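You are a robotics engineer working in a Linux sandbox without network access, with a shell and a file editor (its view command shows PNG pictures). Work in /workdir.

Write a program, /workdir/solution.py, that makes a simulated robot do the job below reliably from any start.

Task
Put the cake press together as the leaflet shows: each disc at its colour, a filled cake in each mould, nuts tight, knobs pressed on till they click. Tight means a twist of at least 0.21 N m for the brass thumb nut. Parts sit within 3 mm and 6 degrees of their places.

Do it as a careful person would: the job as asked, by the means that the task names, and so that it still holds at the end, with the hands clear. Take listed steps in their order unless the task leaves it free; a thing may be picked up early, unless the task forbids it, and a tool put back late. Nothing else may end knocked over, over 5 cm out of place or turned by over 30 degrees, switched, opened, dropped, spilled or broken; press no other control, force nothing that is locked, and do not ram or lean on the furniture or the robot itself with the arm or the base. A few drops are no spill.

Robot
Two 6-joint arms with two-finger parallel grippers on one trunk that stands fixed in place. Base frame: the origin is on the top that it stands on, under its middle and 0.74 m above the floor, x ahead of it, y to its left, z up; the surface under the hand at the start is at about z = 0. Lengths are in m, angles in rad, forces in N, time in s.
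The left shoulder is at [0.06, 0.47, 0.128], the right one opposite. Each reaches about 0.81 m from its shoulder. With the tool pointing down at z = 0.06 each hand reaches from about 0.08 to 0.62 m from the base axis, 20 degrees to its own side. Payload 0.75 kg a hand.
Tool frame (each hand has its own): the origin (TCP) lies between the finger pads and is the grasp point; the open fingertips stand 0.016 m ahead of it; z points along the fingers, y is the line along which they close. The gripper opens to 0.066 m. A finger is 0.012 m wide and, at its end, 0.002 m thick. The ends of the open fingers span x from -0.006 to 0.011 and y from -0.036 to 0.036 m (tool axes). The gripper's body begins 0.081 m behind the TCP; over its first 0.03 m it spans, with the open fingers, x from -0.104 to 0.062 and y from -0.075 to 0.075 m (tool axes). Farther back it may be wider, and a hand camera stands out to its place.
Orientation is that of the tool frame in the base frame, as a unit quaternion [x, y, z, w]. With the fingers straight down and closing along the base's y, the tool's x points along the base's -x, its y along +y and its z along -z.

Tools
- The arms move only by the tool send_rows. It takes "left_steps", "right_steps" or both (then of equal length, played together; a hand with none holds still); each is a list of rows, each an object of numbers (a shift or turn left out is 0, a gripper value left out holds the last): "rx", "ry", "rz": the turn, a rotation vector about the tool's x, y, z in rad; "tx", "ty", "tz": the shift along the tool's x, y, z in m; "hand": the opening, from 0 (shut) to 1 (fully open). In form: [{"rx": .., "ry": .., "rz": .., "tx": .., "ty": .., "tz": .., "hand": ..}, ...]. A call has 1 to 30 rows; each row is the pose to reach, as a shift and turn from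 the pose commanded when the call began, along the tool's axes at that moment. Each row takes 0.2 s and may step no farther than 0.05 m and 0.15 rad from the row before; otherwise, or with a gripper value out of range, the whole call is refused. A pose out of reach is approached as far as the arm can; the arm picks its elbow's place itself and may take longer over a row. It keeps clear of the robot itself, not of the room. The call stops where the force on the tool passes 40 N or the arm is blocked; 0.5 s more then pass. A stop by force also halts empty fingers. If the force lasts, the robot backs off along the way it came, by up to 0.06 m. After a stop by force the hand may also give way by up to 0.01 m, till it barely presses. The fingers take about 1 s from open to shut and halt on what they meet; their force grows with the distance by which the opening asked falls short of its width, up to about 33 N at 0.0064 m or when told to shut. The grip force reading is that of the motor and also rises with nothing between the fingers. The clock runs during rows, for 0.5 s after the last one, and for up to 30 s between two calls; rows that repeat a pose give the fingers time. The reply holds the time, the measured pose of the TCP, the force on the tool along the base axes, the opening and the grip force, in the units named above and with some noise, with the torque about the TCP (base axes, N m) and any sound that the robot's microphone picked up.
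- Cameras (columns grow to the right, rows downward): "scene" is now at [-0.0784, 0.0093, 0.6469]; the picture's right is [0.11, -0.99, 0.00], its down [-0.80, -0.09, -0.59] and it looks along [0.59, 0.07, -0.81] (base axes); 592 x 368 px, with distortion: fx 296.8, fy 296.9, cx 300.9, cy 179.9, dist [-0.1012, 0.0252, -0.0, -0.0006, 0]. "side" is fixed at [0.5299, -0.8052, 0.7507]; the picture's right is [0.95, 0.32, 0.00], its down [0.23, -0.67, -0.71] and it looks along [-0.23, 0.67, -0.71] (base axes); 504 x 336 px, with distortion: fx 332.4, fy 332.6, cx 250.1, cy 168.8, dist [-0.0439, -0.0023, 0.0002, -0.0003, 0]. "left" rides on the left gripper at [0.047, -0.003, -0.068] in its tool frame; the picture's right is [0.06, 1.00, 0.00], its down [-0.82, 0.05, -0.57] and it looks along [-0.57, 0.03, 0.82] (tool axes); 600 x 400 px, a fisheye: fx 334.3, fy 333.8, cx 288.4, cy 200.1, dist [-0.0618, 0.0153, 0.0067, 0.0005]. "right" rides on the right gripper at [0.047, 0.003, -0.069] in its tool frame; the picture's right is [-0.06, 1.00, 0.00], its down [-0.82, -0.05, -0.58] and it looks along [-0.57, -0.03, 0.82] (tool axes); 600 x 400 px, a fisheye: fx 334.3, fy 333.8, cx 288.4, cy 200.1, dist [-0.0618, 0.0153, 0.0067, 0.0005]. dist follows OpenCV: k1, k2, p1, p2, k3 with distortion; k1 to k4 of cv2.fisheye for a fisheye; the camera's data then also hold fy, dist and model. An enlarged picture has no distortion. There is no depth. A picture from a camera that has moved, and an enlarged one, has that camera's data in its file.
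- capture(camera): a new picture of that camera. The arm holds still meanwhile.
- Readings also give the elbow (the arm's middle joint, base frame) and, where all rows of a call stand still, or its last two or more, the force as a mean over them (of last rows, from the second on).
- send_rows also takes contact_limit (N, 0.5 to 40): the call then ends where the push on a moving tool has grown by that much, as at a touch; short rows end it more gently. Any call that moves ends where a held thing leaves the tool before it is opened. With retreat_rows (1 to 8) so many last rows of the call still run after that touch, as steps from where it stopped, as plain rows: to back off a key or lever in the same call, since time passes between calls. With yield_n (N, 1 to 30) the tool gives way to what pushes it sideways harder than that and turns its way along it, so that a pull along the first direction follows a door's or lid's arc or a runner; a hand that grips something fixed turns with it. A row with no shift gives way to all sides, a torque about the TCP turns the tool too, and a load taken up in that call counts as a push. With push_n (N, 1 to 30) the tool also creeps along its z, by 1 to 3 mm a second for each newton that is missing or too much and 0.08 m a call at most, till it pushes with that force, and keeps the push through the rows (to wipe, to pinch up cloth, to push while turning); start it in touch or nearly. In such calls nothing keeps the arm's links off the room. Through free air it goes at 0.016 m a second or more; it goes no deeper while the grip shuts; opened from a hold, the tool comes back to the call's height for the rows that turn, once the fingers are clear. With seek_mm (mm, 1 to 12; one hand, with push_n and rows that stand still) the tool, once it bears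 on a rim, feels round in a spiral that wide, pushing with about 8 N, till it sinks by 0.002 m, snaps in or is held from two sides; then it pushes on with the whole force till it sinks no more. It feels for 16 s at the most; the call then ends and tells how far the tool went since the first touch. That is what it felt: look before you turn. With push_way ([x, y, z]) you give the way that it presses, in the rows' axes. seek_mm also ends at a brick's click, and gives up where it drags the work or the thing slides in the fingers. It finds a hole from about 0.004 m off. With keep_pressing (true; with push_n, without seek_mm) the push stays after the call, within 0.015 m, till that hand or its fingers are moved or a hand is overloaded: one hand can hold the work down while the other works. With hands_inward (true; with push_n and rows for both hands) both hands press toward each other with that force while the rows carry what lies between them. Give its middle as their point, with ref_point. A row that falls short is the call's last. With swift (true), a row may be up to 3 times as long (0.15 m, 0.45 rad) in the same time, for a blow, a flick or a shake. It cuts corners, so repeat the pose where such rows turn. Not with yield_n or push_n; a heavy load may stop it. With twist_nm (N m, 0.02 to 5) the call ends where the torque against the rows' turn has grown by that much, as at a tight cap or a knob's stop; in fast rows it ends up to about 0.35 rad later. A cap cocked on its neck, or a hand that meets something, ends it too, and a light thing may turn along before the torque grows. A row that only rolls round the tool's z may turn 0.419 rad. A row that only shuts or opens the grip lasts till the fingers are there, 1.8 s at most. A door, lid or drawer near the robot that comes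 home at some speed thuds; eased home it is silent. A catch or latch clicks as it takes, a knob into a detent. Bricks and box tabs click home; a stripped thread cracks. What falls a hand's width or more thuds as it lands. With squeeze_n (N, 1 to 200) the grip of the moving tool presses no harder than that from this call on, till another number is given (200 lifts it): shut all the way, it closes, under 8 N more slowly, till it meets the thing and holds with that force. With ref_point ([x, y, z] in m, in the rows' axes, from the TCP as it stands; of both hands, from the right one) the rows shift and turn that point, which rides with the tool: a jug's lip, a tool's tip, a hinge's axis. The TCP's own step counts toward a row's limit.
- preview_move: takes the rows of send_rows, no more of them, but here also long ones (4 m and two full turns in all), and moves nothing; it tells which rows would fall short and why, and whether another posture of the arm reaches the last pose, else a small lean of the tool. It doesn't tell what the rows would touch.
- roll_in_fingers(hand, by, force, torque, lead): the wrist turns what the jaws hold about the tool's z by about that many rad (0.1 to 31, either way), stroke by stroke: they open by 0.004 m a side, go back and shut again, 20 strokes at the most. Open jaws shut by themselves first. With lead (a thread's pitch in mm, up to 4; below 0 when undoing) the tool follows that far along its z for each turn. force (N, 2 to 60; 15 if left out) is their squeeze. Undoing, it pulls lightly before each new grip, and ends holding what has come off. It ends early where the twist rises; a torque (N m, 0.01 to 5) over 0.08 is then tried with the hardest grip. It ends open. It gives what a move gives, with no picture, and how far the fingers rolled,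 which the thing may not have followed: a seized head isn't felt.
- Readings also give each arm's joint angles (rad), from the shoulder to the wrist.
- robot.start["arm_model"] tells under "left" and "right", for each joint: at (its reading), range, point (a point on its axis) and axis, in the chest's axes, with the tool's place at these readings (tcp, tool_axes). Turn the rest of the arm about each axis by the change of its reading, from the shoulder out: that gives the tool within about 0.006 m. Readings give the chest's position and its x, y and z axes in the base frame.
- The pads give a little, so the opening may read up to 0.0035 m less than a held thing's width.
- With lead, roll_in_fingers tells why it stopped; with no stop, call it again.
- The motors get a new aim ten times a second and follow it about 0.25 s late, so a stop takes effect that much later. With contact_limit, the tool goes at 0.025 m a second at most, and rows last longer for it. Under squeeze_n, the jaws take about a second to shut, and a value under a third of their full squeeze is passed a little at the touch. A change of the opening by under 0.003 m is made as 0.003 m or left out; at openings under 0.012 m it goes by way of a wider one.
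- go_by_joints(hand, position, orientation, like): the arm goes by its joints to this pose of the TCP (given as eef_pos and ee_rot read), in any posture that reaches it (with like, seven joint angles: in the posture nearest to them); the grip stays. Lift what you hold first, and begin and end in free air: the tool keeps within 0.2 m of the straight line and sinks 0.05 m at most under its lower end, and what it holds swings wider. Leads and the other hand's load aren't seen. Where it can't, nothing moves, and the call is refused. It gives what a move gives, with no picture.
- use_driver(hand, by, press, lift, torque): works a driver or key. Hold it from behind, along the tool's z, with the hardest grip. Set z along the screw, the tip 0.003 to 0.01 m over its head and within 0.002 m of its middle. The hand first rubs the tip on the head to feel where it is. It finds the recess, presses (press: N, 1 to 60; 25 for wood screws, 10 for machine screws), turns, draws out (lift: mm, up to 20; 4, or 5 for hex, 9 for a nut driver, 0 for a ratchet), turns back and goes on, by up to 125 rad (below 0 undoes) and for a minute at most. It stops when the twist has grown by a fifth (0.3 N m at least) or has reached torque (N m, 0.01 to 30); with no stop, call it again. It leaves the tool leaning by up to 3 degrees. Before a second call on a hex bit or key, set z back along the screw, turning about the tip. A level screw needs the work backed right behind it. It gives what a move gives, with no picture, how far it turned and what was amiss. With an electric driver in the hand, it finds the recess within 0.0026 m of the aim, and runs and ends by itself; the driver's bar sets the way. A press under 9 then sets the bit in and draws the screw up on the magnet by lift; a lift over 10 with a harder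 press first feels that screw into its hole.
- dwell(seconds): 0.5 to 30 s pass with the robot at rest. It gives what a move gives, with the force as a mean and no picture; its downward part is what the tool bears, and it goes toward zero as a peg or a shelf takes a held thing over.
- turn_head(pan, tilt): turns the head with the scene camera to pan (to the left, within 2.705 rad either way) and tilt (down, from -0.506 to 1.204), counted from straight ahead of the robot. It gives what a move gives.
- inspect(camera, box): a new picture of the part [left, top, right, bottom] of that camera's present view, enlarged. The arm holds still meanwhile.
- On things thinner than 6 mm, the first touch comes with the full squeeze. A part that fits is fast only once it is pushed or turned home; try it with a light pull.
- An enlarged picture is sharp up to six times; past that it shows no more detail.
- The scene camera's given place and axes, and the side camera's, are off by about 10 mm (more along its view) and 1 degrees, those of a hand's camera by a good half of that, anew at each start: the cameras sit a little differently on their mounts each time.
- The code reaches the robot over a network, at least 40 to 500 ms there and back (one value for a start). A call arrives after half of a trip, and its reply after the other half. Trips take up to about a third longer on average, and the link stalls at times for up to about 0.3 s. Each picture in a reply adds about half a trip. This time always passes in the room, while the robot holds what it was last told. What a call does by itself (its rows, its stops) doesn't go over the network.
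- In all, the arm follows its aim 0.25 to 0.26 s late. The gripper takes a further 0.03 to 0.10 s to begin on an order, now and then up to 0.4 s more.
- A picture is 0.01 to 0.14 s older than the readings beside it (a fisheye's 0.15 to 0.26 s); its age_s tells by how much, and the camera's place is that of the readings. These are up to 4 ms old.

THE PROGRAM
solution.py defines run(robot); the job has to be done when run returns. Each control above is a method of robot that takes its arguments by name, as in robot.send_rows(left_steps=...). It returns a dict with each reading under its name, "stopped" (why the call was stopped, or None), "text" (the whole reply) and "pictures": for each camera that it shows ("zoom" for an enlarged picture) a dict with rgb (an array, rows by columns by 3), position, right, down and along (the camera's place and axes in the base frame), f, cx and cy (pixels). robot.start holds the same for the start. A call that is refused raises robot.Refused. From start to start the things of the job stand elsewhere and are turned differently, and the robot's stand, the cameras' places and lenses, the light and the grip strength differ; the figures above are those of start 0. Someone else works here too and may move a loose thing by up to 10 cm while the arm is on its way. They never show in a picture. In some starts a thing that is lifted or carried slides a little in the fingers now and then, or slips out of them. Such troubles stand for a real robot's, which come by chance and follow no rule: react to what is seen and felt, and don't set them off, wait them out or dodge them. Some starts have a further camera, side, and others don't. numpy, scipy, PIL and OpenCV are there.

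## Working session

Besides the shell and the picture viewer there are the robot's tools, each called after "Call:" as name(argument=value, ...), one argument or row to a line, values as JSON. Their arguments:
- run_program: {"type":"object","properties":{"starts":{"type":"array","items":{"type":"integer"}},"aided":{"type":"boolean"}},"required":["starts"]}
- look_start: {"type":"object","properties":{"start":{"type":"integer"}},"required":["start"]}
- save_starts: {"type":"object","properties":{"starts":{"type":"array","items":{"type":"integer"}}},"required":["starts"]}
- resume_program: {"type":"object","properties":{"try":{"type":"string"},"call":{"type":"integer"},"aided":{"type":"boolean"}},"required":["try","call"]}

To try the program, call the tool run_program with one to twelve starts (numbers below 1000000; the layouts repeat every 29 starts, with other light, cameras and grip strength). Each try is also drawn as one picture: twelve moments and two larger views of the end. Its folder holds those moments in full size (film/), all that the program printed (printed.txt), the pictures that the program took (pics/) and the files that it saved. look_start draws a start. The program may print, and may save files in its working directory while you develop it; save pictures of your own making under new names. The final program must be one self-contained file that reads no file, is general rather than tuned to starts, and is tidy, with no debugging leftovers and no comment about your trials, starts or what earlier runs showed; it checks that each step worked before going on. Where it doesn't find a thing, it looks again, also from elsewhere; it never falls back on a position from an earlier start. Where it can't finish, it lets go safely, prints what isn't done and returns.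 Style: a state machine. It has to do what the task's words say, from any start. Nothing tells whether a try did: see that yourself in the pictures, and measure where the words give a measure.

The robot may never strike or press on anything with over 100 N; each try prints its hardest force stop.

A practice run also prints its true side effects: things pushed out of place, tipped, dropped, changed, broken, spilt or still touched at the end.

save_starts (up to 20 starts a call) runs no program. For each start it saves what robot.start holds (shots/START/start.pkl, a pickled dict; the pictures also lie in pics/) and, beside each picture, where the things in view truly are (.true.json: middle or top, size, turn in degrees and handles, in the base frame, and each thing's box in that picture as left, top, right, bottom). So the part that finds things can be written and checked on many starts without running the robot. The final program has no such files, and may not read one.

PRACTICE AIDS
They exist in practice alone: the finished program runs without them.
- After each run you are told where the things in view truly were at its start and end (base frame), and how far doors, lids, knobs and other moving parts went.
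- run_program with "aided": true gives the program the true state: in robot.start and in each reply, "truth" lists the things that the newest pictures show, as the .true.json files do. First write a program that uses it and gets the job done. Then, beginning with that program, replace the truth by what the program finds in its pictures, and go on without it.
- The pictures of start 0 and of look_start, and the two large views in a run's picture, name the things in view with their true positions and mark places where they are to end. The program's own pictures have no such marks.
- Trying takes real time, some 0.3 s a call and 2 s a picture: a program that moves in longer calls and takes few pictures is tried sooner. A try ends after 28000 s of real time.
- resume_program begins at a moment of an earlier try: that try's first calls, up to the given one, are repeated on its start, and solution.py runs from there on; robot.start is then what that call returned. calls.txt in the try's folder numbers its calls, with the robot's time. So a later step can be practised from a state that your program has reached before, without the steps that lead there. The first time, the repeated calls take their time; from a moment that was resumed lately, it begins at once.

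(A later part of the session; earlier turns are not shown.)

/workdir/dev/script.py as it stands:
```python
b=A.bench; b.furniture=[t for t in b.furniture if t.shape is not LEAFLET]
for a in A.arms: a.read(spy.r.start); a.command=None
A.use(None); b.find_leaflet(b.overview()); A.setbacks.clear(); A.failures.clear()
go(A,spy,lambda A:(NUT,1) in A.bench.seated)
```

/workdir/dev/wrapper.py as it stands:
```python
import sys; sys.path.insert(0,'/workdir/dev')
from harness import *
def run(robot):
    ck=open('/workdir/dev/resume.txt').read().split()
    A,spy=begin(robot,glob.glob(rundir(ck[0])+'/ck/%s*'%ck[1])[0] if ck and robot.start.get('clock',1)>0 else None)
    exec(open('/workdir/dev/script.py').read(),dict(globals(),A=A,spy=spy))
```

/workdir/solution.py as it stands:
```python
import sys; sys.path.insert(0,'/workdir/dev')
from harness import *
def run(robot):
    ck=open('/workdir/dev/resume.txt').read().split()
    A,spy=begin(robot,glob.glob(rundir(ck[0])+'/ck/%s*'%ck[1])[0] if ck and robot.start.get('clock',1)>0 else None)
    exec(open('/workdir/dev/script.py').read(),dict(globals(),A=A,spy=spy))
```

Call:
resume_program(
  try="066_start173",
  call=747,
  aided=true,
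)

```text
start 173: the program ran to its end; ended at 1539 s after 133 calls; force stops 0; side effects: none; picture: runs/079_start173/film.png
truly, at the start (base frame, m): red pattern disc middle [0.385, 0.166, 0.007], turned -112.0 degrees; tall ring mould middle [0.343, 0.411, 0.025], turned -59.0 degrees; filled cake middle [0.244, -0.43, 0.017], turned -101.0 degrees; plunger middle [0.398, 0.015, 0.057], turned 34.0 degrees; yellow pattern disc middle [0.478, 0.215, 0.007], turned -89.0 degrees; tall ring mould middle [0.38, 0.302, 0.025], turned -85.0 degrees; filled cake middle [0.318, -0.444, 0.017], turned -31.0 degrees; plunger middle [0.604, -0.352, 0.057], turned 80.0 degrees; green pattern disc middle [0.179, 0.091, 0.007], turned -85.0 degrees; tall ring mould middle [0.587, 0.336, 0.025], turned 165.0 degrees; filled cake middle [0.392, -0.458, 0.017], turned 39.0 degrees; plunger middle [0.4, -0.259, 0.057], turned 153.0 degrees; guide bar middle [0.109, 0.053, 0.006], turned 93.0 degrees; black knob middle [0.286, 0.189, 0.014], turned -59.0 degrees; black knob middle [0.297, 0.249, 0.014], turned -97.0 degrees; black knob middle [0.06, 0.336, 0.014], turned -74.0 degrees
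truly, at the end (base frame, m): red pattern disc middle [0.299, 0.048, 0.023], turned -123.0 degrees; tall ring mould middle [0.3, 0.048, 0.041], turned -109.0 degrees; filled cake middle [0.3, 0.047, 0.043], turned -52.0 degrees; plunger middle [0.299, 0.047, 0.113], turned 23.0 degrees; yellow pattern disc middle [0.301, -0.035, 0.023], turned -111.0 degrees; tall ring mould middle [0.301, -0.035, 0.041], turned -126.0 degrees; filled cake middle [0.3, -0.118, 0.043], turned 11.0 degrees; plunger middle [0.301, -0.118, 0.113], turned 121.0 degrees; green pattern disc middle [0.299, -0.117, 0.023], turned 146.0 degrees; tall ring mould middle [0.3, -0.117, 0.041], turned 85.0 degrees; filled cake middle [0.301, -0.035, 0.043], turned 105.0 degrees; plunger middle [0.301, -0.035, 0.113], turned -177.0 degrees; guide bar middle [0.3, -0.036, 0.108], turned 90.0 degrees; black knob middle [0.286, 0.189, 0.014], turned -59.0 degrees; black knob middle [0.297, 0.249, 0.014], turned -97.0 degrees; black knob middle [0.06, 0.336, 0.014], turned -74.0 degrees
```

```bash
cd /workdir/dev; grep -v "    ov" ../runs/079_start173/log.txt | cut -c1-170 | head -50; python chk.py 079 2>&1 | tail -8
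```

```text
CHOOSE #759 t=1312 cpu=5.0 nut 1 right to [130.0 -10.0] from [96.5 -346.0 -0.0] lean 10 cost 15.9
  APPROACH #759 t=1338 cpu=0.4 
  GRASP #768 t=1348 cpu=0.1 w=28.3 part-goal [-33.1 -334.2 14.0]
  CARRY #774 t=1361 cpu=1.3 w=28.3 part-goal [1.0 1.6 26.5]
  ALIGN #783 t=1363 cpu=0.3 w=28.3 part-goal [-0.4 -0.4 2.1]
  LOWER #785 t=1364 cpu=0.0 
  RELEASE #786 t=1368 cpu=0.0 
  VERIFY #788 t=1368 cpu=0.1 part-goal [-0.2 -1.0 0.0] tilt 0.0 
CHOOSE #789 t=1368 cpu=0.6 nut 1 right final from [129.8 -11.0 0.0] lean 0 cost 0.0
  APPROACH #789 t=1376 cpu=0.3 
  GRASP #795 t=1383 cpu=0.0 w=28.3 part-goal [-169.9 162.7 -99.6]
  CARRY #799 t=1398 cpu=1.3 w=28.3 part-goal [0.9 -0.8 20.3]
  ALIGN #808 t=1403 cpu=0.6 w=28.3 part-goal [-0.3 -0.0 13.7]
  LOWER #813 t=1408 cpu=0.0 
  RELEASE #816 t=1411 cpu=0.0 
  VERIFY #818 t=1411 cpu=0.0 part-goal [-0.2 0.8 6.7] tilt 0.1 
    #861 send_rows: stopped in row 30 (right hand): the torque grew by the amount asked; the commanded pose is now the measured one
  SCREW #818 t=1518 cpu=1.1 
  TIGHTEN #861 t=1535 cpu=0.2 
  RELEASE #877 t=1539 cpu=0.0 
  VERIFY #879 t=1539 cpu=0.1 part-goal [-0.8 0.4 -0.4] tilt 0.0 
  ACCEPT #880 t=1539 cpu=0.0 
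173 disc 1.4/0,1.0/0,1.0/0 | mould 1.0/0,1.0/0,0.0/0 | cake 0.0/0,1.0/0,1.0/0 | plunger 1.0/0,1.0/0,1.4/0 | bar 1.0/0 | nut -,- | knob -,-,- | Mz 16:0.32/0.37/0.42 | heard []
```

```bash
cd /workdir/dev; : > resume.txt; echo 'go(A,spy)' > script.py; python build.py /tmp/s.py; rm -rf /tmp/dev_runs/065_*; du -sh /workdir; cmp wrapper.py ../solution.py && echo wrapper
```

```text
2497 lines
4.3G	/workdir
wrapper
```

Call:
run_program(
  starts=[181,182,183,184,185,186,187,188,189,190,191,192],
  aided=true,
)

```text
start 181: the program ran to its end; ended at 1954 s after 1053 calls; force stops 0; side effects: none; picture: runs/080_start181/film.png
truly, at the start (base frame, m): red pattern disc middle [0.42, 0.161, 0.007], turned -82.0 degrees; tall ring mould middle [0.221, 0.359, 0.025], turned 50.0 degrees; filled cake middle [0.259, -0.338, 0.017], turned -98.0 degrees; plunger middle [0.149, -0.215, 0.057], turned 6.0 degrees; yellow pattern disc middle [0.371, 0.249, 0.007], turned -110.0 degrees; tall ring mould middle [0.225, 0.466, 0.025], turned -52.0 degrees; filled cake middle [0.333, -0.348, 0.017], turned -28.0 degrees; plunger middle [0.375, -0.185, 0.057], turned -31.0 degrees; green pattern disc middle [0.28, 0.27, 0.007], turned 75.0 degrees; tall ring mould middle [0.346, 0.376, 0.025], turned -64.0 degrees; filled cake middle [0.408, -0.359, 0.017], turned 42.0 degrees; plunger middle [0.376, 0.025, 0.057], turned 179.0 degrees; guide bar middle [0.125, 0.063, 0.006], turned -100.0 degrees; black knob middle [0.186, 0.257, 0.014], turned 99.0 degrees; black knob middle [0.129, 0.29, 0.014], turned -92.0 degrees; black knob middle [0.005, 0.245, 0.014], turned 14.0 degrees
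truly, at the end (base frame, m): red pattern disc middle [0.251, 0.097, 0.023], turned -94.0 degrees; tall ring mould middle [0.25, -0.067, 0.041], turned 20.0 degrees; filled cake middle [0.25, 0.014, 0.043], turned -49.0 degrees; plunger middle [0.25, 0.013, 0.113], turned 5.0 degrees; yellow pattern disc middle [0.25, 0.014, 0.023], turned -140.0 degrees; tall ring mould middle [0.251, 0.097, 0.041], turned -111.0 degrees; filled cake middle [0.25, -0.067, 0.043], turned 4.0 degrees; plunger middle [0.25, -0.067, 0.113], turned -10.0 degrees; green pattern disc middle [0.249, -0.067, 0.023], turned 55.0 degrees; tall ring mould middle [0.25, 0.014, 0.041], turned -114.0 degrees; filled cake middle [0.25, 0.098, 0.043], turned 92.0 degrees; plunger middle [0.251, 0.096, 0.113], turned -178.0 degrees; guide bar middle [0.25, 0.015, 0.108], turned -90.0 degrees; black knob middle [0.25, -0.067, 0.171], turned 40.0 degrees; black knob middle [0.251, 0.096, 0.171], turned -31.0 degrees; black knob middle [0.25, 0.013, 0.171], turned 115.0 degrees

start 182: the program ran to its end; ended at 2087 s after 1137 calls; force stops 0; side effects: none; picture: runs/080_start182/film.png
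truly, at the start (base frame, m): red pattern disc middle [0.319, 0.132, 0.007], turned -167.0 degrees; tall ring mould middle [0.308, 0.271, 0.025], turned -81.0 degrees; filled cake middle [0.291, -0.516, 0.017], turned -70.0 degrees; plunger middle [0.366, -0.193, 0.057], turned -22.0 degrees; yellow pattern disc middle [0.433, 0.174, 0.007], turned 123.0 degrees; tall ring mould middle [0.303, 0.359, 0.025], turned -177.0 degrees; filled cake middle [0.361, -0.49, 0.017], turned 0.0 degrees; plunger middle [0.21, -0.343, 0.057], turned -74.0 degrees; green pattern disc middle [0.221, 0.205, 0.007], turned -116.0 degrees; tall ring mould middle [0.467, 0.295, 0.025], turned -83.0 degrees; filled cake middle [0.431, -0.464, 0.017], turned 70.0 degrees; plunger middle [0.363, -0.09, 0.057], turned 152.0 degrees; guide bar middle [0.145, -0.099, 0.006], turned -96.0 degrees; black knob middle [0.106, 0.154, 0.014], turned 50.0 degrees; black knob middle [0.115, 0.232, 0.014], turned 18.0 degrees; black knob middle [0.189, 0.282, 0.014], turned -79.0 degrees
truly, at the end (base frame, m): red pattern disc middle [0.251, -0.003, 0.023], turned -25.0 degrees; tall ring mould middle [0.25, -0.003, 0.041], turned -111.0 degrees; filled cake middle [0.25, -0.003, 0.043], turned 11.0 degrees; plunger middle [0.249, -0.166, 0.113], turned -2.0 degrees; yellow pattern disc middle [0.25, -0.086, 0.023], turned 91.0 degrees; tall ring mould middle [0.25, -0.167, 0.041], turned -168.0 degrees; filled cake middle [0.25, -0.167, 0.043], turned 65.0 degrees; plunger middle [0.25, -0.002, 0.113], turned -46.0 degrees; green pattern disc middle [0.251, -0.167, 0.023], turned 175.0 degrees; tall ring mould middle [0.25, -0.085, 0.041], turned -135.0 degrees; filled cake middle [0.25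, -0.086, 0.043], turned 146.0 degrees; plunger middle [0.25, -0.084, 0.113], turned 164.0 degrees; guide bar middle [0.25, -0.085, 0.108], turned -90.0 degrees; black knob middle [0.25, -0.002, 0.171], turned 168.0 degrees; black knob middle [0.25, -0.084, 0.171], turned -42.0 degrees; black knob middle [0.249, -0.166, 0.171], turned -171.0 degrees

start 183: the program ran to its end; ended at 1938 s after 987 calls; force stops 0; side effects: none; picture: runs/080_start183/film.png
truly, at the start (base frame, m): red pattern disc middle [0.437, 0.253, 0.007], turned -20.0 degrees; tall ring mould middle [0.288, 0.403, 0.025], turned 11.0 degrees; filled cake middle [0.237, -0.349, 0.017], turned -99.0 degrees; plunger middle [0.151, 0.045, 0.057], turned -93.0 degrees; yellow pattern disc middle [0.52, 0.303, 0.007], turned -67.0 degrees; tall ring mould middle [0.406, 0.337, 0.025], turned -92.0 degrees; filled cake middle [0.311, -0.362, 0.017], turned -29.0 degrees; plunger middle [0.445, -0.226, 0.057], turned -93.0 degrees; green pattern disc middle [0.322, 0.254, 0.007], turned -40.0 degrees; tall ring mould middle [0.416, 0.455, 0.025], turned -64.0 degrees; filled cake middle [0.385, -0.374, 0.017], turned 41.0 degrees; plunger middle [0.498, -0.307, 0.057], turned -77.0 degrees; guide bar middle [0.425, 0.011, 0.006], turned -78.0 degrees; black knob middle [0.167, 0.211, 0.014], turned -102.0 degrees; black knob middle [0.089, 0.25, 0.014], turned 114.0 degrees; black knob middle [0.168, 0.36, 0.014], turned -98.0 degrees
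truly, at the end (base frame, m): red pattern disc middle [0.3, 0.096, 0.023], turned -41.0 degrees; tall ring mould middle [0.3, -0.068, 0.041], turned -38.0 degrees; filled cake middle [0.3, 0.015, 0.043], turned -69.0 degrees; plunger middle [0.299, 0.096, 0.113], turned -73.0 degrees; yellow pattern disc middle [0.3, 0.015, 0.023], turned -118.0 degrees; tall ring mould middle [0.299, 0.096, 0.041], turned -131.0 degrees; filled cake middle [0.3, -0.067, 0.043], turned 11.0 degrees; plunger middle [0.3, -0.068, 0.113], turned -62.0 degrees; green pattern disc middle [0.299, -0.067, 0.023], turned -57.0 degrees; tall ring mould middle [0.3, 0.015, 0.041], turned -126.0 degrees; filled cake middle [0.3, 0.096, 0.043], turned 89.0 degrees; plunger middle [0.299, 0.015, 0.113], turned 83.0 degrees; guide bar middle [0.3, 0.015, 0.108], turned -90.0 degrees; black knob middle [0.299, 0.015, 0.171], turned -4.0 degrees; black knob middle [0.299, 0.096, 0.171], turned 164.0 degrees; black knob middle [0.3, -0.068, 0.171], turned 172.0 degrees

start 184: the program ran to its end; ended at 2711 s after 1267 calls; force stops 0; side effects: press nut on the floor; picture: runs/080_start184/film.png
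truly, at the start (base frame, m): red pattern disc middle [0.438, 0.227, 0.007], turned -75.0 degrees; tall ring mould middle [0.379, 0.392, 0.025], turned -77.0 degrees; filled cake middle [0.362, -0.289, 0.017], turned -107.0 degrees; plunger middle [0.248, -0.227, 0.057], turned 160.0 degrees; yellow pattern disc middle [0.478, 0.348, 0.007], turned -93.0 degrees; tall ring mould middle [0.334, 0.551, 0.025], turned 75.0 degrees; filled cake middle [0.434, -0.311, 0.017], turned -37.0 degrees; plunger middle [0.385, -0.122, 0.057], turned 112.0 degrees; green pattern disc middle [0.215, 0.384, 0.007], turned -4.0 degrees; tall ring mould middle [0.495, 0.487, 0.025], turned 16.0 degrees; filled cake middle [0.506, -0.333, 0.017], turned 33.0 degrees; plunger middle [0.462, 0.024, 0.057], turned 96.0 degrees; guide bar middle [0.196, 0.084, 0.006], turned -92.0 degrees; black knob middle [0.026, 0.172, 0.014], turned 167.0 degrees; black knob middle [0.147, 0.329, 0.014], turned -20.0 degrees; black knob middle [0.259, 0.456, 0.014], turned 138.0 degrees
truly, at the end (base frame, m): red pattern disc middle [0.3, 0.148, 0.023], turned -90.0 degrees; tall ring mould middle [0.3, -0.018, 0.041], turned -127.0 degrees; filled cake middle [0.3, 0.065, 0.043], turned -67.0 degrees; plunger middle [0.3, 0.064, 0.113], turned -151.0 degrees; yellow pattern disc middle [0.3, 0.064, 0.023], turned -134.0 degrees; tall ring mould middle [0.301, 0.065, 0.041], turned -6.0 degrees; filled cake middle [0.3, -0.017, 0.043], turned -9.0 degrees; plunger middle [0.3, 0.148, 0.113], turned 173.0 degrees; green pattern disc middle [0.3, -0.018, 0.023], turned -37.0 degrees; tall ring mould middle [0.3, 0.147, 0.041], turned -41.0 degrees; filled cake middle [0.3, 0.147, 0.043],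 turned 92.0 degrees; plunger middle [0.3, -0.018, 0.113], turned 45.0 degrees; guide bar middle [0.301, 0.064, 0.108], turned -90.0 degrees; black knob middle [0.026, 0.172, 0.014], turned 167.0 degrees; black knob middle [0.147, 0.329, 0.014], turned -20.0 degrees; black knob middle [0.259, 0.456, 0.014], turned 138.0 degrees
Setback in SCREW: the nut is not seen on its stud
Setback in APPROACH: the nut is not where it was
Setback in CHOOSE: no nut can be taken
Setback in CHOOSE: no nut can be taken
Setback in APPROACH: the nut is not where it was
Setback in CHOOSE: no nut can be taken
Setback in CHOOSE: no nut can be taken
Setback in APPROACH: the nut is not where it was
Setback in APPROACH: the nut is not where it was
Not done: nut 2, knob 1, knob 2, knob 3

start 185: the program ran to its end; ended at 2386 s after 1104 calls; force stops 0; side effects: none; picture: runs/080_start185/film.png
truly, at the start (base frame, m): red pattern disc middle [0.318, 0.236, 0.007], turned -87.0 degrees; tall ring mould middle [0.254, 0.394, 0.025], turned -94.0 degrees; filled cake middle [0.227, -0.371, 0.017], turned -111.0 degrees; plunger middle [-0.008, -0.347, 0.057], turned -54.0 degrees; yellow pattern disc middle [0.386, 0.056, 0.007], turned -3.0 degrees; tall ring mould middle [0.342, 0.321, 0.025], turned -93.0 degrees; filled cake middle [0.297, -0.398, 0.017], turned -41.0 degrees; plunger middle [0.381, -0.082, 0.057], turned -126.0 degrees; green pattern disc middle [0.2, 0.21, 0.007], turned -149.0 degrees; tall ring mould middle [0.467, 0.22, 0.025], turned -103.0 degrees; filled cake middle [0.367, -0.425, 0.017], turned 29.0 degrees; plunger middle [0.322, -0.252, 0.057], turned 74.0 degrees; guide bar middle [0.158, -0.035, 0.006], turned -90.0 degrees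; black knob middle [0.1, 0.091, 0.014], turned -76.0 degrees; black knob middle [0.067, 0.318, 0.014], turned 123.0 degrees; black knob middle [0.185, 0.391, 0.014], turned -99.0 degrees
truly, at the end (base frame, m): red pattern disc middle [0.249, 0.047, 0.023], turned -89.0 degrees; tall ring mould middle [0.25, 0.047, 0.041], turned -134.0 degrees; filled cake middle [0.249, 0.047, 0.043], turned 175.0 degrees; plunger middle [0.25, -0.035, 0.113], turned -103.0 degrees; yellow pattern disc middle [0.25, -0.034, 0.023], turned -29.0 degrees; tall ring mould middle [0.251, -0.035, 0.041], turned -133.0 degrees; filled cake middle [0.251, -0.116, 0.043], turned -3.0 degrees; plunger middle [0.25, 0.046, 0.113], turned -106.0 degrees; green pattern disc middle [0.25, -0.117, 0.023], turned -148.0 degrees; tall ring mould middle [0.25, -0.116, 0.041], turned -100.0 degrees; filled cake middle [0.25, -0.034, 0.043], turned 65.0 degrees; plunger middle [0.25, -0.117, 0.113], turned 96.0 degrees; guide bar middle [0.25, -0.034, 0.108], turned -90.0 degrees; black knob middle [0.25, 0.046, 0.171], turned -7.0 degrees; black knob middle [0.25, -0.035, 0.171], turned -87.0 degrees; black knob middle [0.25, -0.117, 0.171], turned 151.0 degrees
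Setback in APPROACH: the mould is not where it was

start 186: the program ran to its end; ended at 2173 s after 1128 calls; force stops 0; side effects: none; picture: runs/080_start186/film.png
truly, at the start (base frame, m): red pattern disc middle [0.319, 0.232, 0.007], turned 154.0 degrees; tall ring mould middle [0.252, 0.396, 0.025], turned -87.0 degrees; filled cake middle [0.266, -0.371, 0.017], turned -89.0 degrees; plunger middle [0.341, -0.241, 0.057], turned -159.0 degrees; yellow pattern disc middle [0.359, 0.123, 0.007], turned -142.0 degrees; tall ring mould middle [0.344, 0.319, 0.025], turned -95.0 degrees; filled cake middle [0.341, -0.37, 0.017], turned -19.0 degrees; plunger middle [0.402, -0.145, 0.057], turned 132.0 degrees; green pattern disc middle [0.153, 0.225, 0.007], turned 96.0 degrees; tall ring mould middle [0.372, 0.437, 0.025], turned -125.0 degrees; filled cake middle [0.416, -0.369, 0.017], turned 51.0 degrees; plunger middle [0.386, 0.021, 0.057], turned -157.0 degrees; guide bar middle [0.11, -0.01, 0.006], turned 95.0 degrees; black knob middle [-0.037, 0.095, 0.014], turned -31.0 degrees; black knob middle [0.107, 0.335, 0.014], turned 102.0 degrees; black knob middle [0.178, 0.379, 0.014], turned 52.0 degrees
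truly, at the end (base frame, m): red pattern disc middle [0.251, 0.097, 0.023], turned 153.0 degrees; tall ring mould middle [0.25, 0.016, 0.041], turned -136.0 degrees; filled cake middle [0.25, -0.067, 0.043], turned -40.0 degrees; plunger middle [0.25, 0.015, 0.113], turned -130.0 degrees; yellow pattern disc middle [0.25, 0.015, 0.023], turned -174.0 degrees; tall ring mould middle [0.25, 0.097, 0.041], turned -125.0 degrees; filled cake middle [0.251, 0.096, 0.043], turned 24.0 degrees; plunger middle [0.251, -0.068, 0.113], turned 149.0 degrees; green pattern disc middle [0.251, -0.067, 0.023], turned 107.0 degrees; tall ring mould middle [0.25, -0.067, 0.041], turned 174.0 degrees; filled cake middle [0.25, 0.015, 0.043], turned 98.0 degrees; plunger middle [0.25, 0.096, 0.113], turned -169.0 degrees; guide bar middle [0.25, 0.015, 0.108], turned -90.0 degrees; black knob middle [0.25, 0.096, 0.171], turned 179.0 degrees; black knob middle [0.251, -0.068, 0.171], turned 28.0 degrees; black knob middle [0.25, 0.015, 0.171], turned 111.0 degrees
Setback in APPROACH: the disc is not where it was

start 187: the program ran to its end; ended at 2237 s after 1176 calls; force stops 0; side effects: none; picture: runs/080_start187/film.png
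truly, at the start (base frame, m): red pattern disc middle [0.41, 0.069, 0.007], turned 155.0 degrees; tall ring mould middle [0.304, 0.312, 0.025], turned -82.0 degrees; filled cake middle [0.365, -0.332, 0.017], turned -113.0 degrees; plunger middle [0.023, -0.306, 0.057], turned -86.0 degrees; yellow pattern disc middle [0.391, 0.206, 0.007], turned 120.0 degrees; tall ring mould middle [0.385, 0.331, 0.025], turned -93.0 degrees; filled cake middle [0.434, -0.361, 0.017], turned -43.0 degrees; plunger middle [0.165, -0.267, 0.057], turned 148.0 degrees; green pattern disc middle [0.308, 0.208, 0.007], turned -80.0 degrees; tall ring mould middle [0.493, 0.327, 0.025], turned -110.0 degrees; filled cake middle [0.503, -0.39, 0.017], turned 27.0 degrees; plunger middle [0.443, -0.117, 0.057], turned 179.0 degrees; guide bar middle [0.155, -0.002, 0.006], turned 100.0 degrees; black knob middle [0.164, 0.204, 0.014], turned -173.0 degrees; black knob middle [0.22, 0.226, 0.014], turned 55.0 degrees; black knob middle [0.089, 0.306, 0.014], turned -115.0 degrees
truly, at the end (base frame, m): red pattern disc middle [0.3, 0.047, 0.023], turned -60.0 degrees; tall ring mould middle [0.3, -0.036, 0.041], turned 88.0 degrees; filled cake middle [0.3, -0.117, 0.043], turned -74.0 degrees; plunger middle [0.299, 0.047, 0.113], turned -127.0 degrees; yellow pattern disc middle [0.3, -0.036, 0.023], turned 71.0 degrees; tall ring mould middle [0.3, -0.116, 0.041], turned 167.0 degrees; filled cake middle [0.299, -0.036, 0.043], turned -7.0 degrees; plunger middle [0.299, -0.035, 0.113], turned 147.0 degrees; green pattern disc middle [0.301, -0.117, 0.023], turned 167.0 degrees; tall ring mould middle [0.3, 0.046, 0.041], turned -151.0 degrees; filled cake middle [0.3, 0.047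, 0.043], turned 81.0 degrees; plunger middle [0.3, -0.116, 0.113], turned -163.0 degrees; guide bar middle [0.3, -0.035, 0.108], turned 90.0 degrees; black knob middle [0.299, 0.047, 0.171], turned -134.0 degrees; black knob middle [0.3, -0.116, 0.171], turned -6.0 degrees; black knob middle [0.299, -0.035, 0.171], turned -163.0 degrees
Setback in APPROACH: the disc is not where it was

start 188: the program ran to its end; ended at 2458 s after 1168 calls; force stops 0; side effects: none; picture: runs/080_start188/film.png
truly, at the start (base frame, m): red pattern disc middle [0.41, 0.218, 0.007], turned -55.0 degrees; tall ring mould middle [0.317, 0.428, 0.025], turned 170.0 degrees; filled cake middle [0.267, -0.314, 0.017], turned -100.0 degrees; plunger middle [0.057, -0.253, 0.057], turned -93.0 degrees; yellow pattern disc middle [0.539, 0.314, 0.007], turned -112.0 degrees; tall ring mould middle [0.395, 0.542, 0.025], turned -169.0 degrees; filled cake middle [0.341, -0.328, 0.017], turned -30.0 degrees; plunger middle [0.369, -0.207, 0.057], turned -86.0 degrees; green pattern disc middle [0.295, 0.296, 0.007], turned 110.0 degrees; tall ring mould middle [0.516, 0.398, 0.025], turned 89.0 degrees; filled cake middle [0.415, -0.342, 0.017], turned 40.0 degrees; plunger middle [0.429, -0.083, 0.057], turned 114.0 degrees; guide bar middle [0.208, 0.065, 0.006], turned -90.0 degrees; black knob middle [0.148, 0.199, 0.014], turned -115.0 degrees; black knob middle [0.09, 0.337, 0.014], turned -64.0 degrees; black knob middle [0.213, 0.387, 0.014], turned 172.0 degrees
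truly, at the end (base frame, m): red pattern disc middle [0.3, 0.147, 0.023], turned -61.0 degrees; tall ring mould middle [0.299, 0.146, 0.041], turned 120.0 degrees; filled cake middle [0.3, 0.066, 0.043], turned -64.0 degrees; plunger middle [0.301, -0.017, 0.113], turned -122.0 degrees; yellow pattern disc middle [0.301, 0.065, 0.023], turned -81.0 degrees; tall ring mould middle [0.3, 0.065, 0.041], turned 120.0 degrees; filled cake middle [0.301, -0.016, 0.043], turned -2.0 degrees; plunger middle [0.3, 0.146, 0.113], turned -13.0 degrees; green pattern disc middle [0.301, -0.017, 0.023], turned 60.0 degrees; tall ring mould middle [0.301, -0.017, 0.041], turned 39.0 degrees; filled cake middle [0.301, 0.147, 0.043], turned -91.0 degrees; plunger middle [0.299, 0.064, 0.113], turned 165.0 degrees; guide bar middle [0.3, 0.065, 0.108], turned -90.0 degrees; black knob middle [0.3, 0.146, 0.171], turned -63.0 degrees; black knob middle [0.301, -0.017, 0.171], turned -114.0 degrees; black knob middle [0.299, 0.064, 0.171], turned 170.0 degrees
Setback in APPROACH: the mould is not where it was

start 189: the program ran to its end; ended at 2494 s after 1165 calls; force stops 0; side effects: none; picture: runs/080_start189/film.png
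truly, at the start (base frame, m): red pattern disc middle [0.397, 0.206, 0.007], turned -142.0 degrees; tall ring mould middle [0.296, 0.283, 0.025], turned 134.0 degrees; filled cake middle [0.304, -0.49, 0.017], turned -59.0 degrees; plunger middle [0.597, -0.302, 0.057], turned 1.0 degrees; yellow pattern disc middle [0.418, 0.064, 0.007], turned -30.0 degrees; tall ring mould middle [0.394, 0.307, 0.025], turned -103.0 degrees; filled cake middle [0.369, -0.452, 0.017], turned 11.0 degrees; plunger middle [0.422, -0.155, 0.057], turned -99.0 degrees; green pattern disc middle [0.302, 0.191, 0.007], turned -47.0 degrees; tall ring mould middle [0.538, 0.288, 0.025], turned -115.0 degrees; filled cake middle [0.433, -0.414, 0.017], turned 81.0 degrees; plunger middle [0.358, -0.29, 0.057], turned -79.0 degrees; guide bar middle [0.14, -0.006, 0.006], turned -99.0 degrees; black knob middle [0.046, 0.157, 0.014], turned 156.0 degrees; black knob middle [0.104, 0.292, 0.014], turned 22.0 degrees; black knob middle [0.183, 0.341, 0.014], turned -34.0 degrees
truly, at the end (base frame, m): red pattern disc middle [0.3, 0.046, 0.023], turned -154.0 degrees; tall ring mould middle [0.301, -0.034, 0.041], turned 23.0 degrees; filled cake middle [0.3, -0.117, 0.043], turned 5.0 degrees; plunger middle [0.3, -0.118, 0.113], turned -148.0 degrees; yellow pattern disc middle [0.301, -0.034, 0.023], turned -37.0 degrees; tall ring mould middle [0.299, -0.118, 0.041], turned -152.0 degrees; filled cake middle [0.301, -0.034, 0.043], turned 80.0 degrees; plunger middle [0.299, 0.048, 0.113], turned -69.0 degrees; green pattern disc middle [0.299, -0.117, 0.023], turned 89.0 degrees; tall ring mould middle [0.299, 0.047, 0.041], turned -154.0 degrees; filled cake middle [0.299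, 0.047, 0.043], turned 125.0 degrees; plunger middle [0.301, -0.035, 0.113], turned -47.0 degrees; guide bar middle [0.3, -0.035, 0.108], turned -90.0 degrees; black knob middle [0.299, 0.048, 0.171], turned -145.0 degrees; black knob middle [0.3, -0.118, 0.171], turned -36.0 degrees; black knob middle [0.301, -0.035, 0.171], turned -113.0 degrees
Setback in APPROACH: the knob is not where it was

start 190: the program ran to its end; ended at 2399 s after 1093 calls; force stops 0; side effects: none; picture: runs/080_start190/film.png
truly, at the start (base frame, m): red pattern disc middle [0.21, 0.137, 0.007], turned 95.0 degrees; tall ring mould middle [0.184, 0.347, 0.025], turned 32.0 degrees; filled cake middle [0.281, -0.485, 0.017], turned -80.0 degrees; plunger middle [0.382, -0.168, 0.057], turned -143.0 degrees; yellow pattern disc middle [0.334, 0.193, 0.007], turned -120.0 degrees; tall ring mould middle [0.281, 0.327, 0.025], turned -145.0 degrees; filled cake middle [0.355, -0.473, 0.017], turned -10.0 degrees; plunger middle [0.345, 0.06, 0.057], turned -113.0 degrees; green pattern disc middle [0.238, 0.225, 0.007], turned 49.0 degrees; tall ring mould middle [0.451, 0.294, 0.025], turned 140.0 degrees; filled cake middle [0.429, -0.46, 0.017], turned 60.0 degrees; plunger middle [0.076, -0.326, 0.057], turned -172.0 degrees; guide bar middle [0.152, -0.075, 0.006], turned -94.0 degrees; black knob middle [0.048, 0.095, 0.014], turned 132.0 degrees; black knob middle [0.026, 0.176, 0.014], turned 38.0 degrees; black knob middle [0.064, 0.276, 0.014], turned -96.0 degrees
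truly, at the end (base frame, m): red pattern disc middle [0.251, -0.003, 0.023], turned 145.0 degrees; tall ring mould middle [0.251, -0.166, 0.041], turned -57.0 degrees; filled cake middle [0.251, -0.167, 0.043], turned -7.0 degrees; plunger middle [0.25, -0.001, 0.113], turned -109.0 degrees; yellow pattern disc middle [0.251, -0.084, 0.023], turned -150.0 degrees; tall ring mould middle [0.25, -0.002, 0.041], turned 175.0 degrees; filled cake middle [0.251, -0.085, 0.043], turned 50.0 degrees; plunger middle [0.252, -0.166, 0.113], turned -162.0 degrees; green pattern disc middle [0.251, -0.167, 0.023], turned -174.0 degrees; tall ring mould middle [0.251, -0.085, 0.041], turned 89.0 degrees; filled cake middle [0.25, -0.003, 0.043], turned 126.0 degrees; plunger middle [0.25, -0.084, 0.113], turned 160.0 degrees; guide bar middle [0.251, -0.085, 0.108], turned -90.0 degrees; black knob middle [0.25, -0.084, 0.171], turned 52.0 degrees; black knob middle [0.252, -0.166, 0.171], turned -12.0 degrees; black knob middle [0.25, -0.001, 0.171], turned -27.0 degrees

start 191: the program ran to its end; ended at 2402 s after 1094 calls; force stops 0; side effects: none; picture: runs/080_start191/film.png
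truly, at the start (base frame, m): red pattern disc middle [0.38, 0.146, 0.007], turned -67.0 degrees; tall ring mould middle [0.266, 0.316, 0.025], turned -127.0 degrees; filled cake middle [0.234, -0.44, 0.017], turned -106.0 degrees; plunger middle [0.207, -0.295, 0.057], turned 84.0 degrees; yellow pattern disc middle [0.531, 0.187, 0.007], turned -109.0 degrees; tall ring mould middle [0.343, 0.45, 0.025], turned 55.0 degrees; filled cake middle [0.306, -0.46, 0.017], turned -36.0 degrees; plunger middle [0.411, -0.275, 0.057], turned 7.0 degrees; green pattern disc middle [0.266, 0.202, 0.007], turned 152.0 degrees; tall ring mould middle [0.454, 0.316, 0.025], turned 168.0 degrees; filled cake middle [0.378, -0.48, 0.017], turned 34.0 degrees; plunger middle [0.384, -0.188, 0.057], turned -170.0 degrees; guide bar middle [0.207, -0.028, 0.006], turned -90.0 degrees; black knob middle [0.109, 0.13, 0.014], turned 129.0 degrees; black knob middle [0.166, 0.195, 0.014], turned -5.0 degrees; black knob middle [0.155, 0.283, 0.014], turned 112.0 degrees
truly, at the end (base frame, m): red pattern disc middle [0.3, 0.048, 0.023], turned -97.0 degrees; tall ring mould middle [0.3, -0.035, 0.041], turned 64.0 degrees; filled cake middle [0.3, -0.037, 0.043], turned -58.0 degrees; plunger middle [0.3, -0.036, 0.113], turned 89.0 degrees; yellow pattern disc middle [0.3, -0.035, 0.023], turned 109.0 degrees; tall ring mould middle [0.299, -0.116, 0.041], turned -47.0 degrees; filled cake middle [0.298, -0.117, 0.043], turned 28.0 degrees; plunger middle [0.299, 0.047, 0.113], turned 47.0 degrees; green pattern disc middle [0.3, -0.117, 0.023], turned 84.0 degrees; tall ring mould middle [0.3, 0.047, 0.041], turned 128.0 degrees; filled cake middle [0.3, 0.048, 0.043],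 turned 122.0 degrees; plunger middle [0.3, -0.116, 0.113], turned -148.0 degrees; guide bar middle [0.299, -0.036, 0.108], turned -90.0 degrees; black knob middle [0.3, -0.116, 0.171], turned 77.0 degrees; black knob middle [0.299, 0.047, 0.171], turned 35.0 degrees; black knob middle [0.3, -0.036, 0.171], turned 39.0 degrees
Setback in APPROACH: the disc is not where it was

start 192: the program ran to its end; ended at 1908 s after 1060 calls; force stops 0; side effects: none; picture: runs/080_start192/film.png
truly, at the start (base frame, m): red pattern disc middle [0.312, 0.223, 0.007], turned -96.0 degrees; tall ring mould middle [0.301, 0.393, 0.025], turned 167.0 degrees; filled cake middle [0.221, -0.429, 0.017], turned -89.0 degrees; plunger middle [0.101, -0.339, 0.057], turned -52.0 degrees; yellow pattern disc middle [0.388, 0.109, 0.007], turned -4.0 degrees; tall ring mould middle [0.299, 0.311, 0.025], turned -90.0 degrees; filled cake middle [0.296, -0.427, 0.017], turned -19.0 degrees; plunger middle [0.387, -0.119, 0.057], turned -82.0 degrees; green pattern disc middle [0.205, 0.221, 0.007], turned -114.0 degrees; tall ring mould middle [0.417, 0.362, 0.025], turned -93.0 degrees; filled cake middle [0.371, -0.426, 0.017], turned 51.0 degrees; plunger middle [0.35, -0.271, 0.057], turned 155.0 degrees; guide bar middle [0.123, -0.009, 0.006], turned -96.0 degrees; black knob middle [-0.012, 0.124, 0.014], turned -41.0 degrees; black knob middle [0.185, 0.298, 0.014], turned 180.0 degrees; black knob middle [-0.061, 0.243, 0.014], turned -8.0 degrees
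truly, at the end (base frame, m): red pattern disc middle [0.25, 0.047, 0.023], turned -95.0 degrees; tall ring mould middle [0.25, -0.036, 0.041], turned 118.0 degrees; plunger middle [0.25, -0.116, 0.113], turned -63.0 degrees; yellow pattern disc middle [0.25, -0.035, 0.023], turned -24.0 degrees; tall ring mould middle [0.25, 0.047, 0.041], turned -119.0 degrees; filled cake middle [0.25, 0.048, 0.043], turned 45.0 degrees; plunger middle [0.25, 0.046, 0.113], turned -64.0 degrees; green pattern disc middle [0.25, -0.116, 0.023], turned -125.0 degrees; tall ring mould middle [0.25, -0.117, 0.041], turned 167.0 degrees; filled cake middle [0.251, -0.035, 0.043], turned 107.0 degrees; plunger middle [0.25, -0.035, 0.113], turned -166.0 degrees; guide bar middle [0.251, -0.035, 0.108], turned -90.0 degrees; black knob middle [0.25, -0.116, 0.171], turned -51.0 degrees; black knob middle [0.25, -0.035, 0.171], turned -69.0 degrees; black knob middle [0.25, 0.046, 0.171], turned 100.0 degrees; brass thumb nut middle [0.25, 0.103, 0.123], turned -137.0 degrees
```

```bash
cd /workdir; ls; ls runs | tail -15; cat runs/080_start184/log.txt | tail -80
```

```text
dev
pics
runs
shots
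solution.py
src
src_030
src_037
src_057
src_064
src_071
start0
view
077_start170
078_start170
079_start173
080_start181
080_start182
080_start183
080_start184
080_start185
080_start186
080_start187
080_start188
080_start189
080_start190
080_start191
080_start192
    ov346 nut_by_lobes nut m=0.80 [-0.6 0.3 -1.3 -0.0 -0.0 218.1]
    ov347 nut_by_lobes nut m=0.82 [-0.5 0.3 -0.9 -0.0 -0.0 181.2]
    ov348 nut_by_lobes nut m=0.75 [-0.7 0.4 -1.3 -0.0 -0.0 206.1]
    ov349 nut_by_lobes nut m=0.80 [-1.0 0.4 -1.1 -0.0 -0.0 199.5]
    ov350 nut_by_lobes nut m=0.78 [-0.7 0.2 -0.6 -0.0 -0.0 15.0]
    #864 send_rows: stopped in row 30 (left hand): the torque grew by the amount asked; the commanded pose is now the measured one
  SCREW #823 t=1612 cpu=1.0 
    ov351 nut_by_lobes nut m=0.78 [-0.7 0.2 -1.0 -0.0 -0.0 85.0]
  TIGHTEN #864 t=1646 cpu=0.2 
  RELEASE #895 t=1650 cpu=0.0 
    ov352 find_placed nut m=0.59 [-0.0 0.2 -0.3 -0.0 0.0 0.0]
  VERIFY #897 t=1650 cpu=0.1 part-goal [-0.8 0.4 -0.3] tilt 0.0 
  ACCEPT #898 t=1650 cpu=0.0 
CHOOSE #898 t=1650 cpu=52.3 nut 1 right final from [202.6 -548.8 5.8] lean 47 cost 5.9
    ov353 find_part nut m=0.14 [-5.1 -6.6 -0.0 0.0 0.0 1.0]
    ov354 nut_by_lobes nut m=0.14 [-0.0 -0.0 0.0 -0.0 -0.0 -0.2]
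    ov355 nut_by_lobes nut m=0.22 [-0.0 -0.0 0.0 0.0 -0.0 -105.7]
!! Setback in APPROACH: the nut is not where it was
  APPROACH #898 t=1702 cpu=1.6 
  RECOVER #906 t=1706 cpu=0.0 
  SURVEY #908 t=1716 cpu=15.6 
  CALIBRATE #920 t=1716 cpu=0.0 
  SEARCH #920 t=1875 cpu=48.0 
!! Setback in CHOOSE: no nut can be taken
CHOOSE #967 t=1875 cpu=0.0 
  RECOVER #967 t=1878 cpu=0.0 
  SURVEY #969 t=1889 cpu=16.1 
  CALIBRATE #981 t=1889 cpu=0.0 
  SEARCH #981 t=2044 cpu=43.0 
!! Setback in CHOOSE: no nut can be taken
CHOOSE #1028 t=2044 cpu=0.0 
  RECOVER #1028 t=2047 cpu=0.0 
  SURVEY #1030 t=2058 cpu=14.6 
  CALIBRATE #1042 t=2058 cpu=0.0 
  SEARCH #1042 t=2058 cpu=0.0 
CHOOSE #1042 t=2058 cpu=44.7 nut 1 right to [160.0 40.0] from [607.9 -561.9 5.8] lean 18 cost 10.4
    ov356 find_part nut m=0.25 [-4.4 -8.1 -0.0 0.0 0.0 18.3]
    ov357 nut_by_lobes nut m=0.22 [-0.2 -0.0 0.0 0.0 -0.0 -204.4]
    ov358 nut_by_lobes nut m=0.23 [0.1 -0.0 0.1 0.0 -0.0 -7.9]
!! Setback in APPROACH: the nut is not where it was
  APPROACH #1042 t=2101 cpu=1.5 
  RECOVER #1047 t=2104 cpu=0.0 
  SURVEY #1049 t=2115 cpu=14.6 
  CALIBRATE #1061 t=2115 cpu=0.0 
  SEARCH #1061 t=2271 cpu=45.5 
!! Setback in CHOOSE: no nut can be taken
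CHOOSE #1108 t=2271 cpu=0.0 
  RECOVER #1108 t=2274 cpu=0.0 
  SURVEY #1110 t=2285 cpu=14.8 
  CALIBRATE #1122 t=2285 cpu=0.0 
  SEARCH #1122 t=2440 cpu=44.5 
!! Setback in CHOOSE: no nut can be taken
CHOOSE #1169 t=2440 cpu=0.0 
  RECOVER #1169 t=2443 cpu=0.0 
  SURVEY #1171 t=2454 cpu=13.8 
  CALIBRATE #1183 t=2454 cpu=0.0 
  SEARCH #1183 t=2454 cpu=0.0 
CHOOSE #1183 t=2454 cpu=40.8 nut 1 right to [100.0 -160.0] from [630.2 -562.1 5.8] lean 21 cost 11.0
    ov359 find_part nut m=0.11 [2.8 2.1 0.0 0.0 0.0 4.3]
    ov360 nut_by_lobes nut m=0.08 [0.0 -0.1 0.0 0.0 0.0 -119.2]
    ov361 nut_by_lobes nut m=0.11 [-0.2 -0.1 -0.0 0.0 -0.0 -166.6]
!! Setback in APPROACH: the nut is not where it was
  APPROACH #1183 t=2497 cpu=1.4 
  RECOVER #1188 t=2501 cpu=0.0 
  SURVEY #1190 t=2512 cpu=15.2 
  CALIBRATE #1202 t=2512 cpu=0.0 
  SEARCH #1202 t=2591 cpu=21.8 
CHOOSE #1224 t=2591 cpu=4.1 nut 1 left to [130.0 -10.0] from [412.9 414.7 -0.0] lean 0 cost 6.0
    ov362 find_part nut m=0.10 [-5.6 -6.8 -0.0 0.0 0.0 -0.0]
    ov363 nut_by_lobes nut m=0.07 [0.1 0.0 0.0 -0.0 0.0 99.6]
    ov364 nut_by_lobes nut m=0.24 [-0.0 0.0 0.0 -0.0 -0.0 17.4]
!! Setback in APPROACH: the nut is not where it was
  APPROACH #1224 t=2609 cpu=1.7 
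  RECOVER #1229 t=2613 cpu=0.0 
  SURVEY #1231 t=2619 cpu=15.8 
  CALIBRATE #1242 t=2619 cpu=0.0 
  SEARCH #1242 t=2698 cpu=20.7 
CHOOSE #1264 t=2698 cpu=0.0 
!! Not done: nut 2, knob 1, knob 2, knob 3
  GIVE_UP #1264 t=2710 cpu=0.1 
```

```bash
cd /workdir/dev; python chk.py 080 2>&1 | tail -60
```

```text
181 disc 1.0/0,1.0/0,1.0/0 | mould 1.0/0,1.0/0,0.0/0 | cake 1.0/0,1.0/0,0.0/0 | plunger 1.4/0,2.0/0,0.0/0 | bar 0.0/0 | nut -,- | knob 1.4/0,2.0/0,0.0/0 | Mz 26:0.37/0.30/0.40 18:0.33/0.35/0.35 | heard [('snap', 3)]
182 disc 1.0/0,1.0/0,1.0/0 | mould 0.0/0,0.0/0,0.0/0 | cake 0.0/0,1.0/0,0.0/0 | plunger 1.0/0,1.0/0,1.4/0 | bar 0.0/0 | nut -,- | knob 1.0/0,1.0/0,1.4/0 | Mz 11:0.29/0.34/0.41 14:0.34/0.28/0.41 | heard [('snap', 3)]
183 disc 1.0/0,0.0/0,1.0/0 | mould 1.4/0,0.0/0,1.0/0 | cake 1.0/0,0.0/0,0.0/0 | plunger 1.4/0,1.0/0,1.0/0 | bar 0.0/0 | nut -,- | knob 1.4/0,1.0/0,1.0/0 | Mz 11:0.35/0.33/0.36 14:0.31/0.37/0.35 | heard [('snap', 3)]
184 disc 1.0/0,1.0/0,1.0/0 | mould 0.0/0,1.0/0,1.0/0 | cake 0.0/0,0.0/0,0.0/0 | plunger 1.0/0,1.0/0,1.0/0 | bar 1.4/0 | nut -,- | knob -,-,- | Mz 31:0.33/0.34/0.40 | heard [('thud, thud, thud', 1)]
185 disc 1.0/0,1.0/0,0.0/0 | mould 0.0/0,1.0/0,1.0/0 | cake 1.0/0,1.0/0,1.4/0 | plunger 1.0/0,0.0/0,0.0/0 | bar 1.0/0 | nut -,- | knob 1.0/0,0.0/0,0.0/0 | Mz 14:0.28/0.33/0.39 13:0.26/0.37/0.39 | heard [('snap', 3)]
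186 disc 1.0/0,0.0/0,1.0/0 | mould 0.0/0,1.0/0,0.0/0 | cake 1.4/0,0.0/0,0.0/0 | plunger 1.0/0,0.0/0,1.4/0 | bar 0.0/0 | nut -,- | knob 1.0/0,0.0/0,1.4/0 | Mz 22:0.31/0.35/0.37 16:0.33/0.37/0.36 | heard [('snap', 3)]
187 disc 0.0/0,1.0/0,1.0/0 | mould 1.0/0,1.0/0,1.0/0 | cake 0.0/0,1.4/0,0.0/0 | plunger 1.0/0,1.0/0,1.0/0 | bar 0.0/0 | nut -,- | knob 1.0/0,1.0/0,1.0/0 | Mz 23:0.37/0.34/0.40 27:0.32/0.34/0.40 | heard [('snap', 3)]
188 disc 0.0/0,1.0/0,1.0/0 | mould 1.4/0,0.0/0,1.0/0 | cake 1.0/0,1.0/0,1.4/0 | plunger 1.0/0,1.4/0,1.0/0 | bar 0.0/0 | nut -,- | knob 1.0/0,1.4/0,1.0/0 | Mz 20:0.32/0.32/0.41 20:0.32/0.33/0.36 | heard [('snap', 3)]
189 disc 1.0/0,1.4/0,1.0/0 | mould 1.0/0,1.4/0,1.4/0 | cake 1.0/0,1.4/0,0.0/0 | plunger 1.4/0,1.0/0,1.0/0 | bar 0.0/0 | nut -,- | knob 1.4/0,1.0/0,1.0/0 | Mz 12:0.33/0.30/0.36 19:0.31/0.33/0.38 | heard [('snap', 3)]
190 disc 1.0/0,1.4/0,1.0/0 | mould 1.0/0,1.0/0,1.4/0 | cake 0.0/0,1.0/0,1.0/0 | plunger 2.0/0,1.0/0,2.2/0 | bar 1.0/0 | nut -,- | knob 2.0/0,1.0/0,2.2/0 | Mz 10:0.30/0.34/0.37 21:0.33/0.27/0.43 | heard [('snap', 3)]
191 disc 1.0/0,0.0/0,0.0/0 | mould 0.0/0,0.0/0,1.4/0 | cake 1.0/0,2.0/0,2.0/0 | plunger 1.0/0,1.0/0,1.0/0 | bar 1.4/0 | nut -,- | knob 1.0/0,1.0/0,1.0/0 | Mz 27:0.33/0.37/0.40 25:0.27/0.34/0.41 | heard [('snap', 3)]
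192 disc 0.0/0,0.0/0,1.0/0 | mould 0.0/0,1.0/0,0.0/0 | cake 1.0/0,1.0/0,0.0/0 | plunger 1.0/0,0.0/0,1.0/0 | bar 1.0/0 | nut -,- | knob 1.0/0,0.0/0,1.0/0 | Mz 28:0.30/0.34/0.47 14:0.32/0.31/0.40 | heard [('snap', 3)]
```

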